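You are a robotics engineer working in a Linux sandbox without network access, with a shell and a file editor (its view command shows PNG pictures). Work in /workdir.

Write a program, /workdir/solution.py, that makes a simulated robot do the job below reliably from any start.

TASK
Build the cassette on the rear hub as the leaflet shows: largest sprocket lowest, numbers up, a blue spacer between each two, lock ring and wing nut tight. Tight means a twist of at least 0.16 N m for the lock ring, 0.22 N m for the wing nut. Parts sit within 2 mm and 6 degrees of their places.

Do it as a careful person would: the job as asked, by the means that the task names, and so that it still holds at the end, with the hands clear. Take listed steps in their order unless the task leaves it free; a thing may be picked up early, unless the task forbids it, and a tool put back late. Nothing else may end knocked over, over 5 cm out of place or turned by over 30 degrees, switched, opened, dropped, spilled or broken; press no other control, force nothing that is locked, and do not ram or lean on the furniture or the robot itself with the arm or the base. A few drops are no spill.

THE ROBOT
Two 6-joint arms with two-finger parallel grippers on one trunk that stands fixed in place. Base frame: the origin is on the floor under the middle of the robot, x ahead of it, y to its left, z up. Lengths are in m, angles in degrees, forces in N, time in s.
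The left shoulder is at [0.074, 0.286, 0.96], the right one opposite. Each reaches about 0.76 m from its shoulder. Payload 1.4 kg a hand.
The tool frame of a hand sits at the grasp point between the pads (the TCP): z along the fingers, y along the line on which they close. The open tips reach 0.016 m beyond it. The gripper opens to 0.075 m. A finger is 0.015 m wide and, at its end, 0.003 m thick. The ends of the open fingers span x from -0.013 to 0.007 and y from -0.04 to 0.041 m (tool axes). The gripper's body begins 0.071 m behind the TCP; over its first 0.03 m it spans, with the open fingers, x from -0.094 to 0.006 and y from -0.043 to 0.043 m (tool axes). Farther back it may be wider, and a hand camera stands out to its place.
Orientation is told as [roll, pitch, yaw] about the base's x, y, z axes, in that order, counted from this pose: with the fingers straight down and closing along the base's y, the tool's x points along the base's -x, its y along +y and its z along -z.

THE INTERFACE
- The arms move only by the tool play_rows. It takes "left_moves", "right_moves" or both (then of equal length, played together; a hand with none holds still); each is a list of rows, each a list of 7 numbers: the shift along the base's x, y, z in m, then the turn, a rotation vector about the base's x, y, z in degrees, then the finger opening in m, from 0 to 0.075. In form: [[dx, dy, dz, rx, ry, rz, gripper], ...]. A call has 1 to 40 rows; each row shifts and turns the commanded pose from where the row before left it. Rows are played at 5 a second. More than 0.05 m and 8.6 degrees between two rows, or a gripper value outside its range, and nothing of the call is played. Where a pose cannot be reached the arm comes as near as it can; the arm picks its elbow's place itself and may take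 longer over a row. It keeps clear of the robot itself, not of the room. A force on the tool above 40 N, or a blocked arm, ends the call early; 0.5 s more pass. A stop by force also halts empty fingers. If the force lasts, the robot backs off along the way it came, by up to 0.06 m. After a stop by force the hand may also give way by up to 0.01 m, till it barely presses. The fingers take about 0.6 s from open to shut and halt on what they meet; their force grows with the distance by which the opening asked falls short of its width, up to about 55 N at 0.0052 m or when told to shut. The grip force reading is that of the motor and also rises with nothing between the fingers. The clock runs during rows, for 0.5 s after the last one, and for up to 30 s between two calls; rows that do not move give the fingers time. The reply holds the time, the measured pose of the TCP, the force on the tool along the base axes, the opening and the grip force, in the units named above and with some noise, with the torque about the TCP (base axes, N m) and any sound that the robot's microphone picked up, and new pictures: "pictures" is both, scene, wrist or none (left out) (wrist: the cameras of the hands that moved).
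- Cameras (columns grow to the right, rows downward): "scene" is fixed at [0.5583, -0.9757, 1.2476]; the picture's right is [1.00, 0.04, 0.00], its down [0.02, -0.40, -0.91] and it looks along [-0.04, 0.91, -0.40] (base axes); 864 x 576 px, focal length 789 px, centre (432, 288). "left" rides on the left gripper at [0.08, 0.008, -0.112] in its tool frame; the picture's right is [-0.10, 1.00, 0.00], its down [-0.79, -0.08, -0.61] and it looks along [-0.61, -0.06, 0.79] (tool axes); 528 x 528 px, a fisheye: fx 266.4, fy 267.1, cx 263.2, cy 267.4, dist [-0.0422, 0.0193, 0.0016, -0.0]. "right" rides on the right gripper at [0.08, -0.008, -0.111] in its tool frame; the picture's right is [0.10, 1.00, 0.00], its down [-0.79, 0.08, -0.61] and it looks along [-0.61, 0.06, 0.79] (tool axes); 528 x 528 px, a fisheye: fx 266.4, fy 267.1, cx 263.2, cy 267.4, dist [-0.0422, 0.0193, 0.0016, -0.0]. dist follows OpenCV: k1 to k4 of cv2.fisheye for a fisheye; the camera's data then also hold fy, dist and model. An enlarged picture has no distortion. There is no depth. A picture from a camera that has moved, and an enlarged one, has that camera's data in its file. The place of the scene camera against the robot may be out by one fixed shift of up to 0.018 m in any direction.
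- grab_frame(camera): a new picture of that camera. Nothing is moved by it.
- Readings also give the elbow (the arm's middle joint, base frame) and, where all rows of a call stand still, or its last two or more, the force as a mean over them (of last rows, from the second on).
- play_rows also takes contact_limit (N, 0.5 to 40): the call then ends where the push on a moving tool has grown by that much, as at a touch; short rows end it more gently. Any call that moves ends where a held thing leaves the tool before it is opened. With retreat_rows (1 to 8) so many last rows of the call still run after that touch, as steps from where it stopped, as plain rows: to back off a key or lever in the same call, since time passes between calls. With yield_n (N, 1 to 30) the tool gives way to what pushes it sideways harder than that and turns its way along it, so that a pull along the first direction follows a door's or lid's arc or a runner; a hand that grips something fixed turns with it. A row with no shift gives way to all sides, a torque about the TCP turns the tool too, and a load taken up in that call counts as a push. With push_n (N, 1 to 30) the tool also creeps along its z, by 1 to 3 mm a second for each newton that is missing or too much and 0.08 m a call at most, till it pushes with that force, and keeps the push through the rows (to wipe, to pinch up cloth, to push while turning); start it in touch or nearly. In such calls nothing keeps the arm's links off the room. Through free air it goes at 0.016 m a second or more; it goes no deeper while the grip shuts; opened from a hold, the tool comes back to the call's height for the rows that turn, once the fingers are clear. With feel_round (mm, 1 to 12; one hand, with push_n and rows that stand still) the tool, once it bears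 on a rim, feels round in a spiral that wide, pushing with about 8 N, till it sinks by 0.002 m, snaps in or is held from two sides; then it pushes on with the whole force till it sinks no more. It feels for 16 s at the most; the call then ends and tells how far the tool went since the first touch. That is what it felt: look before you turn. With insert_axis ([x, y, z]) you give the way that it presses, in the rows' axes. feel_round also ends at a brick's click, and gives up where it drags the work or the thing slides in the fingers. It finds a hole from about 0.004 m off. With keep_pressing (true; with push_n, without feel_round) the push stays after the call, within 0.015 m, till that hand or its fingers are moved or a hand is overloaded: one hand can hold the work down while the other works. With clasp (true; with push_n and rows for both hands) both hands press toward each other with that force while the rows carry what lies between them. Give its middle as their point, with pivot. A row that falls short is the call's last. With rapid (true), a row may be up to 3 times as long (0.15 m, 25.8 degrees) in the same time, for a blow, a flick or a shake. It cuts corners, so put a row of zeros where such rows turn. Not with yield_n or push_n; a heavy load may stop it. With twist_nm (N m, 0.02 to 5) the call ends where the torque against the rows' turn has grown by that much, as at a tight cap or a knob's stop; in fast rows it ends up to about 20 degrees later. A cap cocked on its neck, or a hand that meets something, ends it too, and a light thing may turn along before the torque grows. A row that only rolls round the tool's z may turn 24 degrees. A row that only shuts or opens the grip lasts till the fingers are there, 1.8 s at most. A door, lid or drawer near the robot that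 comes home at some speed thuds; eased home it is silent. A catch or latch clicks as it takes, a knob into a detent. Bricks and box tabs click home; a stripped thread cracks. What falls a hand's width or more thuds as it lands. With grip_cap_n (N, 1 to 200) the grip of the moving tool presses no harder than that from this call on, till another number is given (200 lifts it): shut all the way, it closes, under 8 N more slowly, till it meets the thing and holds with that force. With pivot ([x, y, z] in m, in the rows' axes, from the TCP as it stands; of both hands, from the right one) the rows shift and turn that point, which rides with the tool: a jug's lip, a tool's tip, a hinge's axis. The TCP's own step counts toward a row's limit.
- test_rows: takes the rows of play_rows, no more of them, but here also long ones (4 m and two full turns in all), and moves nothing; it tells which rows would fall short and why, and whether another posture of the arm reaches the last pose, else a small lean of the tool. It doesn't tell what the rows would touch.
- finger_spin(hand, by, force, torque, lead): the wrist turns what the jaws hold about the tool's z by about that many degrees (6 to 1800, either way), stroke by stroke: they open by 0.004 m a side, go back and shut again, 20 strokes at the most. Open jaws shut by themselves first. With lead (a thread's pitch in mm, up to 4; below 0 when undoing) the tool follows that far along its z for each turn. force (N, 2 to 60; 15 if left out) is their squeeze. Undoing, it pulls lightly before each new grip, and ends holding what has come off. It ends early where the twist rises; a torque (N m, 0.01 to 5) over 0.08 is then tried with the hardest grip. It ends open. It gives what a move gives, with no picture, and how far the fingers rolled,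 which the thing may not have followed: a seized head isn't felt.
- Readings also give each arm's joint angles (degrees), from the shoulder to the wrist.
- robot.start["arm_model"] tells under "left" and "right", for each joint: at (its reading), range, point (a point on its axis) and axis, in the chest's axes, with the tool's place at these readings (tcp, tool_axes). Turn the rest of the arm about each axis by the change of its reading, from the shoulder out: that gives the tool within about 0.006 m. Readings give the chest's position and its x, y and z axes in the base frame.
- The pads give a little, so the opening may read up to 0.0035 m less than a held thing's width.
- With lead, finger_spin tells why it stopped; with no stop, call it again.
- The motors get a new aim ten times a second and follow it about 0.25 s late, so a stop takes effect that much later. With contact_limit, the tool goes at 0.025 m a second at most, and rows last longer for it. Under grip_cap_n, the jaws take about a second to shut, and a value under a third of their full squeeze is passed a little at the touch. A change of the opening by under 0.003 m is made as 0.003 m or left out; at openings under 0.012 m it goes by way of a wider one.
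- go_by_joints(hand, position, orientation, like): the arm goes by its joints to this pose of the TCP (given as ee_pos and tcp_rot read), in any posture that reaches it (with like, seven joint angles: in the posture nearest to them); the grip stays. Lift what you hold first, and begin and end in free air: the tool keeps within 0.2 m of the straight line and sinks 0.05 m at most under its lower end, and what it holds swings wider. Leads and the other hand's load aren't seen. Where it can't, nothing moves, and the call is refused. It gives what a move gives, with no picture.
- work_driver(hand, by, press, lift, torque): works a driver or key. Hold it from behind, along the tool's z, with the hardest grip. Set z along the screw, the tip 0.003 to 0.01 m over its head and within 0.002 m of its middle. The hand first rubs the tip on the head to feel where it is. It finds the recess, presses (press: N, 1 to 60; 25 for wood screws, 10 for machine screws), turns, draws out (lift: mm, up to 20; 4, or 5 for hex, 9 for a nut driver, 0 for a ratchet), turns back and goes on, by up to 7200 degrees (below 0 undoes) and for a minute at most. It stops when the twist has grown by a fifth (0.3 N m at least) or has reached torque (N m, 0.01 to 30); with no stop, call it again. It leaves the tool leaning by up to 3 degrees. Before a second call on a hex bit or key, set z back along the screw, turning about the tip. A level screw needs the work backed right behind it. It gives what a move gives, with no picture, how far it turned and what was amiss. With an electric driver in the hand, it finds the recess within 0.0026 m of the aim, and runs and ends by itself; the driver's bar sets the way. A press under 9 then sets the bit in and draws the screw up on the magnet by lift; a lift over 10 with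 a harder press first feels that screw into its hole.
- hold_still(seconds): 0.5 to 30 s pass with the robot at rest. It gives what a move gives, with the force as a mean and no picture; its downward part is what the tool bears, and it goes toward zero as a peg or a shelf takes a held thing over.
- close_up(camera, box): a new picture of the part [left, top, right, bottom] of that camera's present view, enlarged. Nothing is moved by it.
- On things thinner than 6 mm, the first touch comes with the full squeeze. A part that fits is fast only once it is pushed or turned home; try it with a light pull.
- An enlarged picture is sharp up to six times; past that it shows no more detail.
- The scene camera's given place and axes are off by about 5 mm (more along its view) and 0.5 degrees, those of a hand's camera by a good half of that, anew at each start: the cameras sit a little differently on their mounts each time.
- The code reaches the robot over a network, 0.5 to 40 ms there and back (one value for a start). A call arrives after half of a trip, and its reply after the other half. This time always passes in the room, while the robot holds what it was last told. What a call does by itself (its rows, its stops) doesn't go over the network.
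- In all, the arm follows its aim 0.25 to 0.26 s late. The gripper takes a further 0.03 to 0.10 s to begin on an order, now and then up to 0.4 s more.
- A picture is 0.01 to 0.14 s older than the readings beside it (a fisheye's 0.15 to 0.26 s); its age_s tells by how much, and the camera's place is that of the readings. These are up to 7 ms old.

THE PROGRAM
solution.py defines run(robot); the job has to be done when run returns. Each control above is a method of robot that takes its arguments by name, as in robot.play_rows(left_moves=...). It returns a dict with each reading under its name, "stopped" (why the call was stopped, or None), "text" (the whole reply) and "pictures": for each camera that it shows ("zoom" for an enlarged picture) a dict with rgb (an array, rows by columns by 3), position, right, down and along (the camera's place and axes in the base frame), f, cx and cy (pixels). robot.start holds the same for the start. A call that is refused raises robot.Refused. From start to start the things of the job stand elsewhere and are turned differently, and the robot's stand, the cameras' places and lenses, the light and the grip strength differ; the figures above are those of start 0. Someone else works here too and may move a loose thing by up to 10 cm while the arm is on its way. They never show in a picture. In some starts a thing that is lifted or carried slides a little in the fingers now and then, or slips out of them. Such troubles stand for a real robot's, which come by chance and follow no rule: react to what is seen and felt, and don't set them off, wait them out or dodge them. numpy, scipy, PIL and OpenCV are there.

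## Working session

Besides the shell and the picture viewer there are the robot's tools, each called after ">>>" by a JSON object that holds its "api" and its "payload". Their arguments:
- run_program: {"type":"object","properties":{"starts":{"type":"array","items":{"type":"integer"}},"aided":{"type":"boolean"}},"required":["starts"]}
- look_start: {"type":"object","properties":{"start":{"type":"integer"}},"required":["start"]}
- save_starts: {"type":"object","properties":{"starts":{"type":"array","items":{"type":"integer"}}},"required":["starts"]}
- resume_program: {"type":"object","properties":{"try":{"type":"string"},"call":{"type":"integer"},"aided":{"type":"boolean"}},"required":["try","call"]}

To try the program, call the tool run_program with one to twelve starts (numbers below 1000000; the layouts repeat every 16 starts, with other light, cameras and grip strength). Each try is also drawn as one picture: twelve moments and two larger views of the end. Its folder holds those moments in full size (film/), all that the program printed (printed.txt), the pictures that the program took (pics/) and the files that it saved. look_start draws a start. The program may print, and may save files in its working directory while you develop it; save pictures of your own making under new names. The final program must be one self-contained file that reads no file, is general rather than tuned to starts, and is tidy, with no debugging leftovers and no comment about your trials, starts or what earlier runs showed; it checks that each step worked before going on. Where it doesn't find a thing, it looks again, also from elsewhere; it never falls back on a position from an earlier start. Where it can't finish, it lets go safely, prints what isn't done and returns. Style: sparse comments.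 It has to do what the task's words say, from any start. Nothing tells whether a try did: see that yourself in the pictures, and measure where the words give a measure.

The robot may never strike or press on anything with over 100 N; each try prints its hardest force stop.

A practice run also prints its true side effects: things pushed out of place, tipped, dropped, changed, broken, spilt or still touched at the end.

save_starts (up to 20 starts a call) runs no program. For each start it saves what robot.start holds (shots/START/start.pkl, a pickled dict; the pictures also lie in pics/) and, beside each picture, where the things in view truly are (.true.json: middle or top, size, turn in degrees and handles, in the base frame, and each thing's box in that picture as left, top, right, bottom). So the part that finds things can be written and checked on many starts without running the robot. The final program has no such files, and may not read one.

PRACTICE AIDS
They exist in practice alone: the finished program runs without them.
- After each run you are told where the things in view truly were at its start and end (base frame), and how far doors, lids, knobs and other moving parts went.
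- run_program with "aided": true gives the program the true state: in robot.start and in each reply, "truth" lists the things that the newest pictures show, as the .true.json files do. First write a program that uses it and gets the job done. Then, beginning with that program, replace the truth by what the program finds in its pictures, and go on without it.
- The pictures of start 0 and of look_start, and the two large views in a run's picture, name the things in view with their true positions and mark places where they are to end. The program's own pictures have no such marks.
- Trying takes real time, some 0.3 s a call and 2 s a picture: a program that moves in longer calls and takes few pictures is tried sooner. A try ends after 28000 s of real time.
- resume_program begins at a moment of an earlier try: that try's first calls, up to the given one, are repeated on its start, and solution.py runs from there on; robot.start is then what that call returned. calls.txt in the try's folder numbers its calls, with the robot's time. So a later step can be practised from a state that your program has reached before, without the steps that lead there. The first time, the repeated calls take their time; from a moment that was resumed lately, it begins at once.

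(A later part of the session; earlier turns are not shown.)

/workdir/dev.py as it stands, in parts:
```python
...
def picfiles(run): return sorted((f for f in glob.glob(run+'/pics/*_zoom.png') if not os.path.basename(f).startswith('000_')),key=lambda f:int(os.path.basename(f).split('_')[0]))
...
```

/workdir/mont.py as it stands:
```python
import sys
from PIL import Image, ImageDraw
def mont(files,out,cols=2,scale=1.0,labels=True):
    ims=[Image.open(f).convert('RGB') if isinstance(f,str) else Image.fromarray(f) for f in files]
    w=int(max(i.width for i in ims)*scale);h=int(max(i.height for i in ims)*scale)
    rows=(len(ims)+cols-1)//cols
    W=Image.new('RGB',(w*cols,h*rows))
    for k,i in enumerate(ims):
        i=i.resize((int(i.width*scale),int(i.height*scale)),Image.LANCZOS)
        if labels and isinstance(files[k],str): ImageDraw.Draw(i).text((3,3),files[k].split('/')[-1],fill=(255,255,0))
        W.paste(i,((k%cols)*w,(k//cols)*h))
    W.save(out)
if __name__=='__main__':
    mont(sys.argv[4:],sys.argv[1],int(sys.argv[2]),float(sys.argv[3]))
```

```bash
cd /workdir && cat > /tmp/f.py <<'EOF'
import glob
from dev import *
ims=[]
for d in sorted(glob.glob('/workdir/runs/056_start*')):
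    i=Image.open(picfiles(d)[-1]).convert('RGB').resize((440,440),Image.LANCZOS)
    ImageDraw.Draw(i).text((4,4),d[-3:],fill=(255,255,0))
    ims.append(np.array(i))
mont(ims,'/tmp/m.png',4,1)
EOF
python3 - < /tmp/f.py; for d in runs/056_start*; do echo "== $d"; cat $d/printed.txt | tail -n 12; done
```

```text
== runs/056_start592
The lock ring is tightened to 0.37 N m.
The wing nut is tightened to 0.51 N m.
The cassette is built.
== runs/056_start593
The lock ring is tightened to 0.45 N m.
The wing nut is tightened to 0.42 N m.
The cassette is built.
== runs/056_start595
The lock ring is tightened to 0.50 N m.
The wing nut is tightened to 0.43 N m.
The cassette is built.
== runs/056_start597
The lock ring is tightened to 0.47 N m.
The wing nut is tightened to 0.45 N m.
The cassette is built.
== runs/056_start598
The lock ring is tightened to 0.41 N m.
The wing nut is tightened to 0.49 N m.
The cassette is built.
== runs/056_start599
The lock ring is tightened to 0.45 N m.
The wing nut is tightened to 0.46 N m.
The cassette is built.
== runs/056_start601
The lock ring is tightened to 0.44 N m.
The wing nut is tightened to 0.47 N m.
The cassette is built.
== runs/056_start602
The lock ring is tightened to 0.53 N m.
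The wing nut is tightened to 0.46 N m.
The cassette is built.
== runs/056_start603
The lock ring is tightened to 0.46 N m.
The wing nut is tightened to 0.45 N m.
The cassette is built.
== runs/056_start604
The lock ring is tightened to 0.53 N m.
The wing nut is tightened to 0.44 N m.
The cassette is built.
== runs/056_start605
The lock ring is tightened to 0.44 N m.
The wing nut is tightened to 0.48 N m.
The cassette is built.
== runs/056_start608
The lock ring is tightened to 0.58 N m.
The wing nut is tightened to 0.50 N m.
The cassette is built.Traceback (most recent call last):
  File "<stdin>", line 6, in <module>
NameError: name 'ImageDraw' is not defined
```

View /workdir/runs/056_start604/film.png

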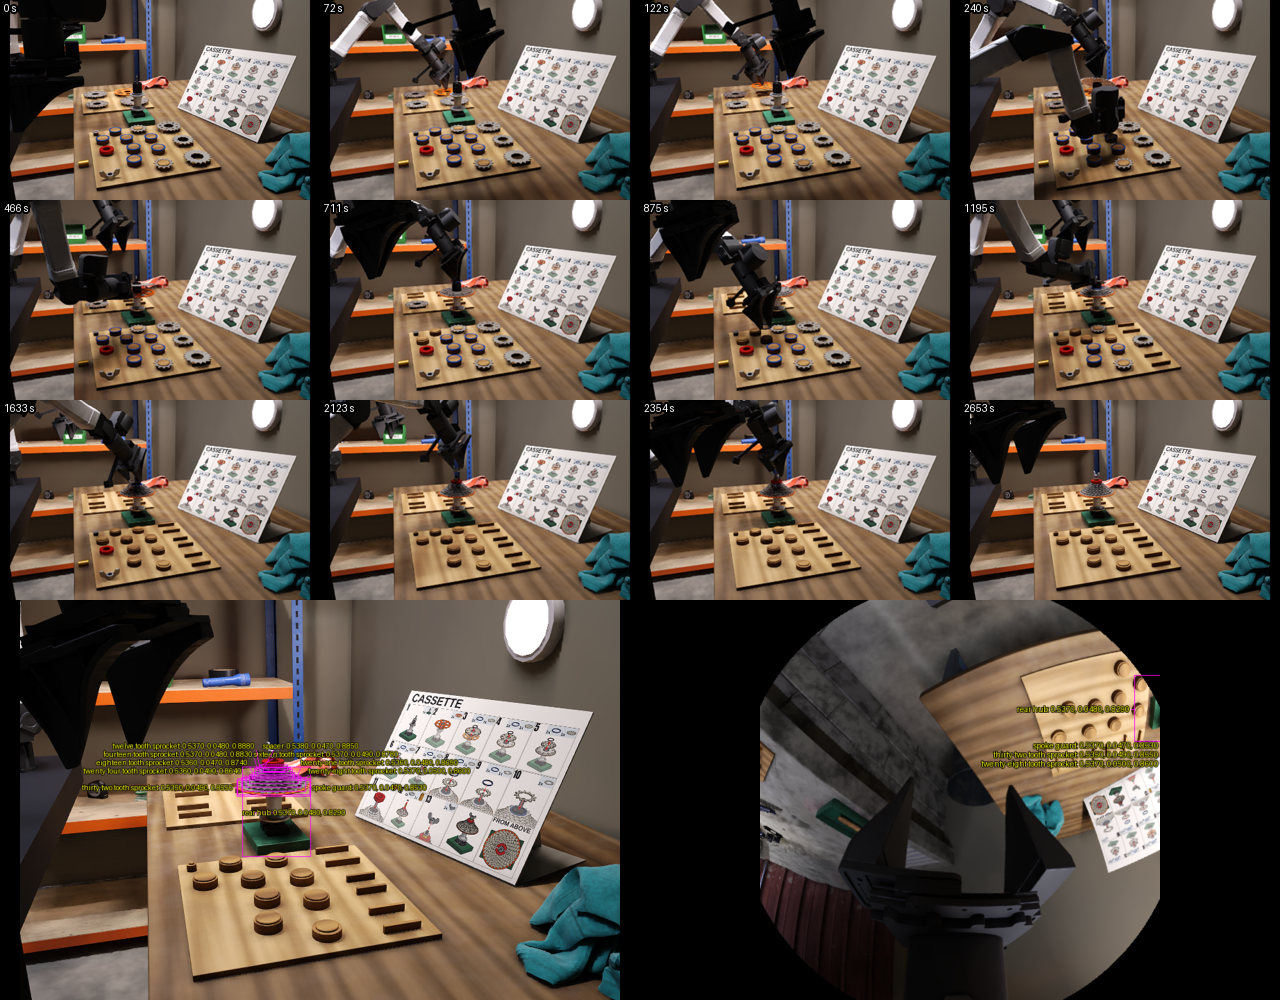

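```bash
cd /workdir && cat > /tmp/f.py <<'EOF'
import glob, numpy as np
from dev import *
from PIL import Image, ImageDraw
ims=[]
for d in sorted(glob.glob('/workdir/runs/056_start*')):
    i=Image.open(picfiles(d)[-1]).convert('RGB')
    i.thumbnail((440,440),Image.LANCZOS)
    ImageDraw.Draw(i).text((4,4),d[-3:],fill=(255,255,0))
    ims.append(np.array(i))
mont(ims,'/tmp/m.png',4,1)
EOF
python3 - < /tmp/f.py; ls -la /tmp/m.png; head -n 8 runs/056_start604/calls.txt | cut -c1-250; for d in runs/056_start*; do echo "$d thud/left/slip: $(grep -ciE 'thud|slid|slip|left the|crack' $d/calls.txt)"; done
```

```text
-rw-r--r-- 1 agent agent 3399145 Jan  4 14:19 /tmp/m.png
1 2.9 s play_rows
2 4.2 s play_rows
3 5.0 s play_rows
4 5.0 s close_up
5 6.4 s play_rows
6 7.2 s play_rows
7 7.2 s close_up
8 7.9 s close_up
runs/056_start592 thud/left/slip: 0
runs/056_start593 thud/left/slip: 0
runs/056_start595 thud/left/slip: 0
runs/056_start597 thud/left/slip: 0
runs/056_start598 thud/left/slip: 0
runs/056_start599 thud/left/slip: 0
runs/056_start601 thud/left/slip: 0
runs/056_start602 thud/left/slip: 0
runs/056_start603 thud/left/slip: 0
runs/056_start604 thud/left/slip: 0
runs/056_start605 thud/left/slip: 0
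runs/056_start608 thud/left/slip: 0
```

View /tmp/m.png

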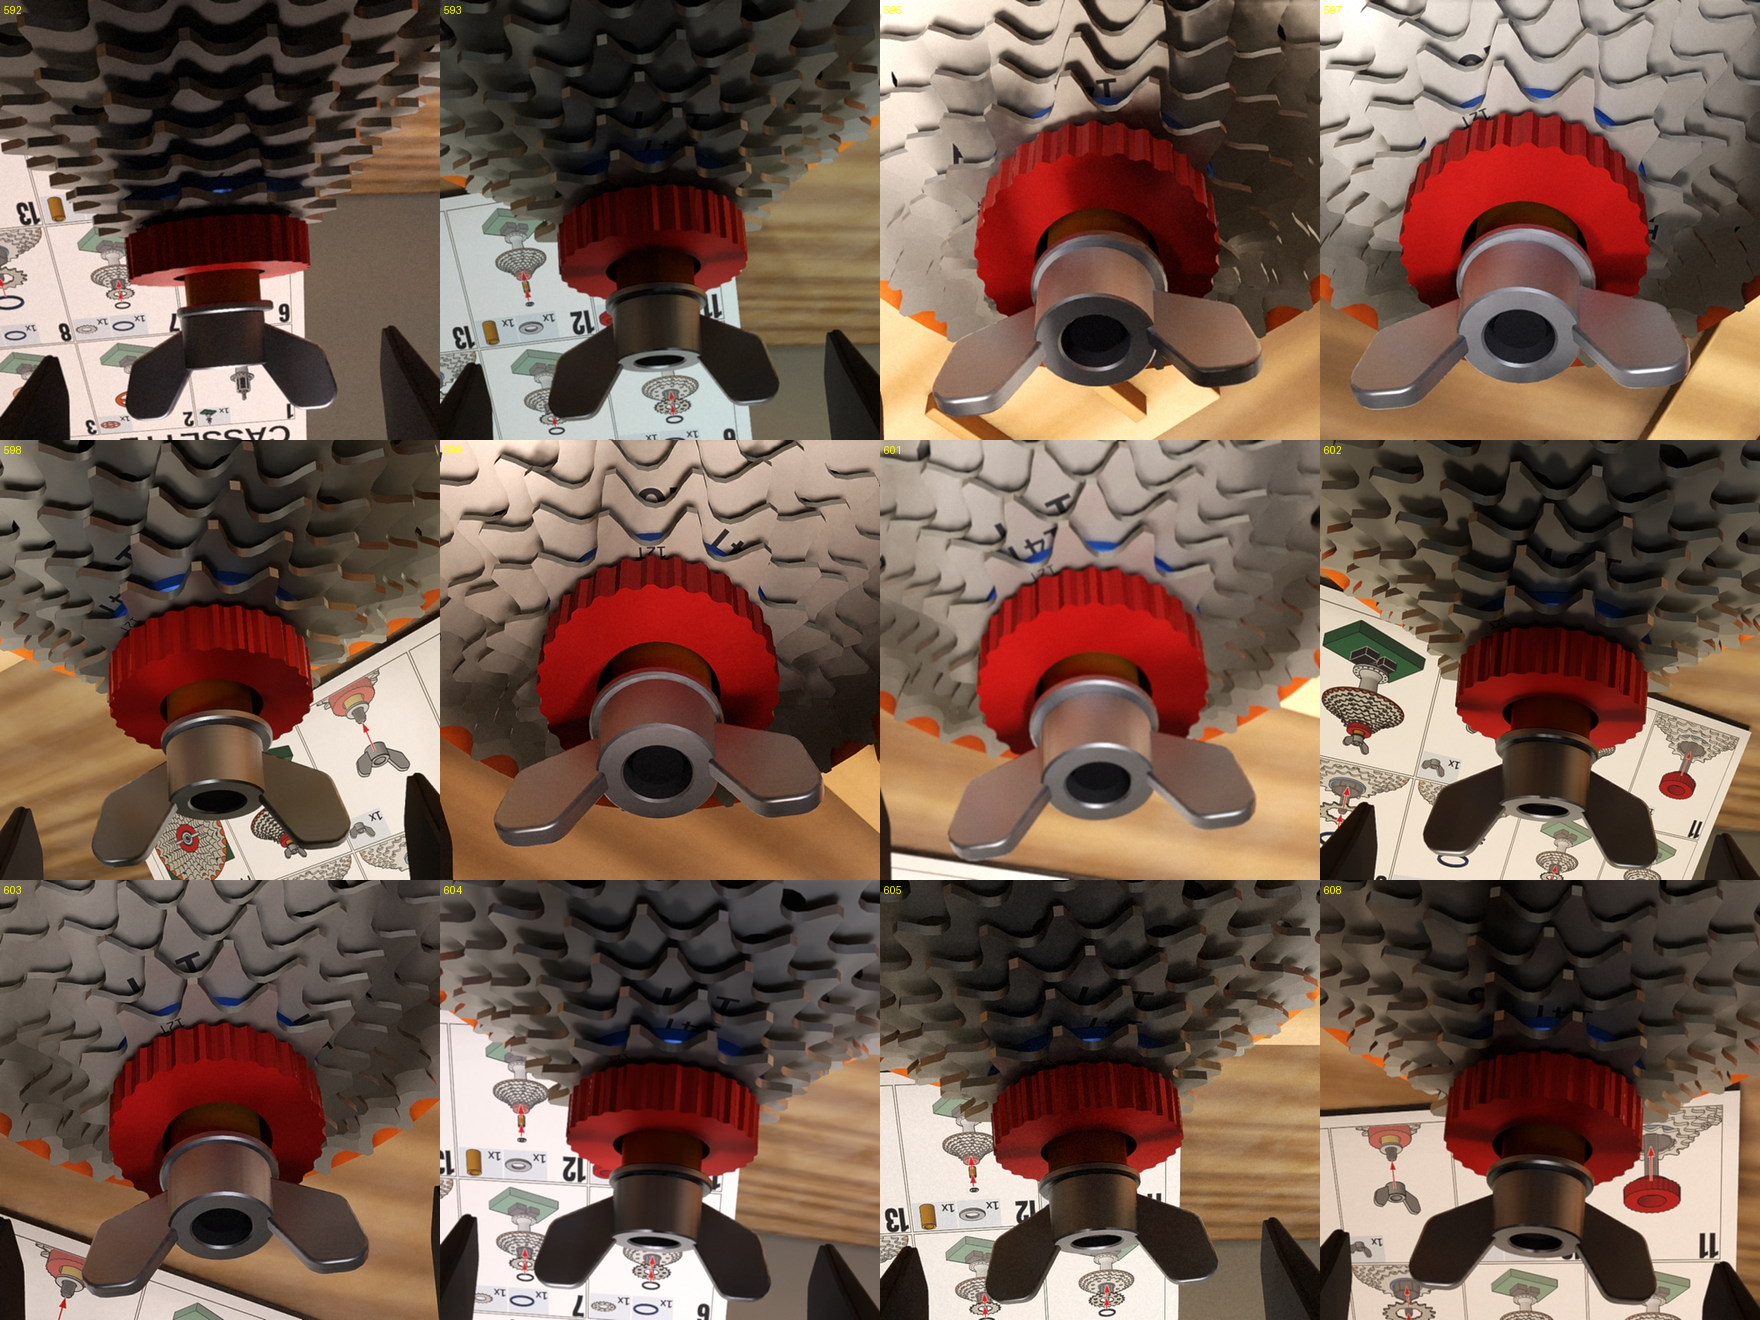

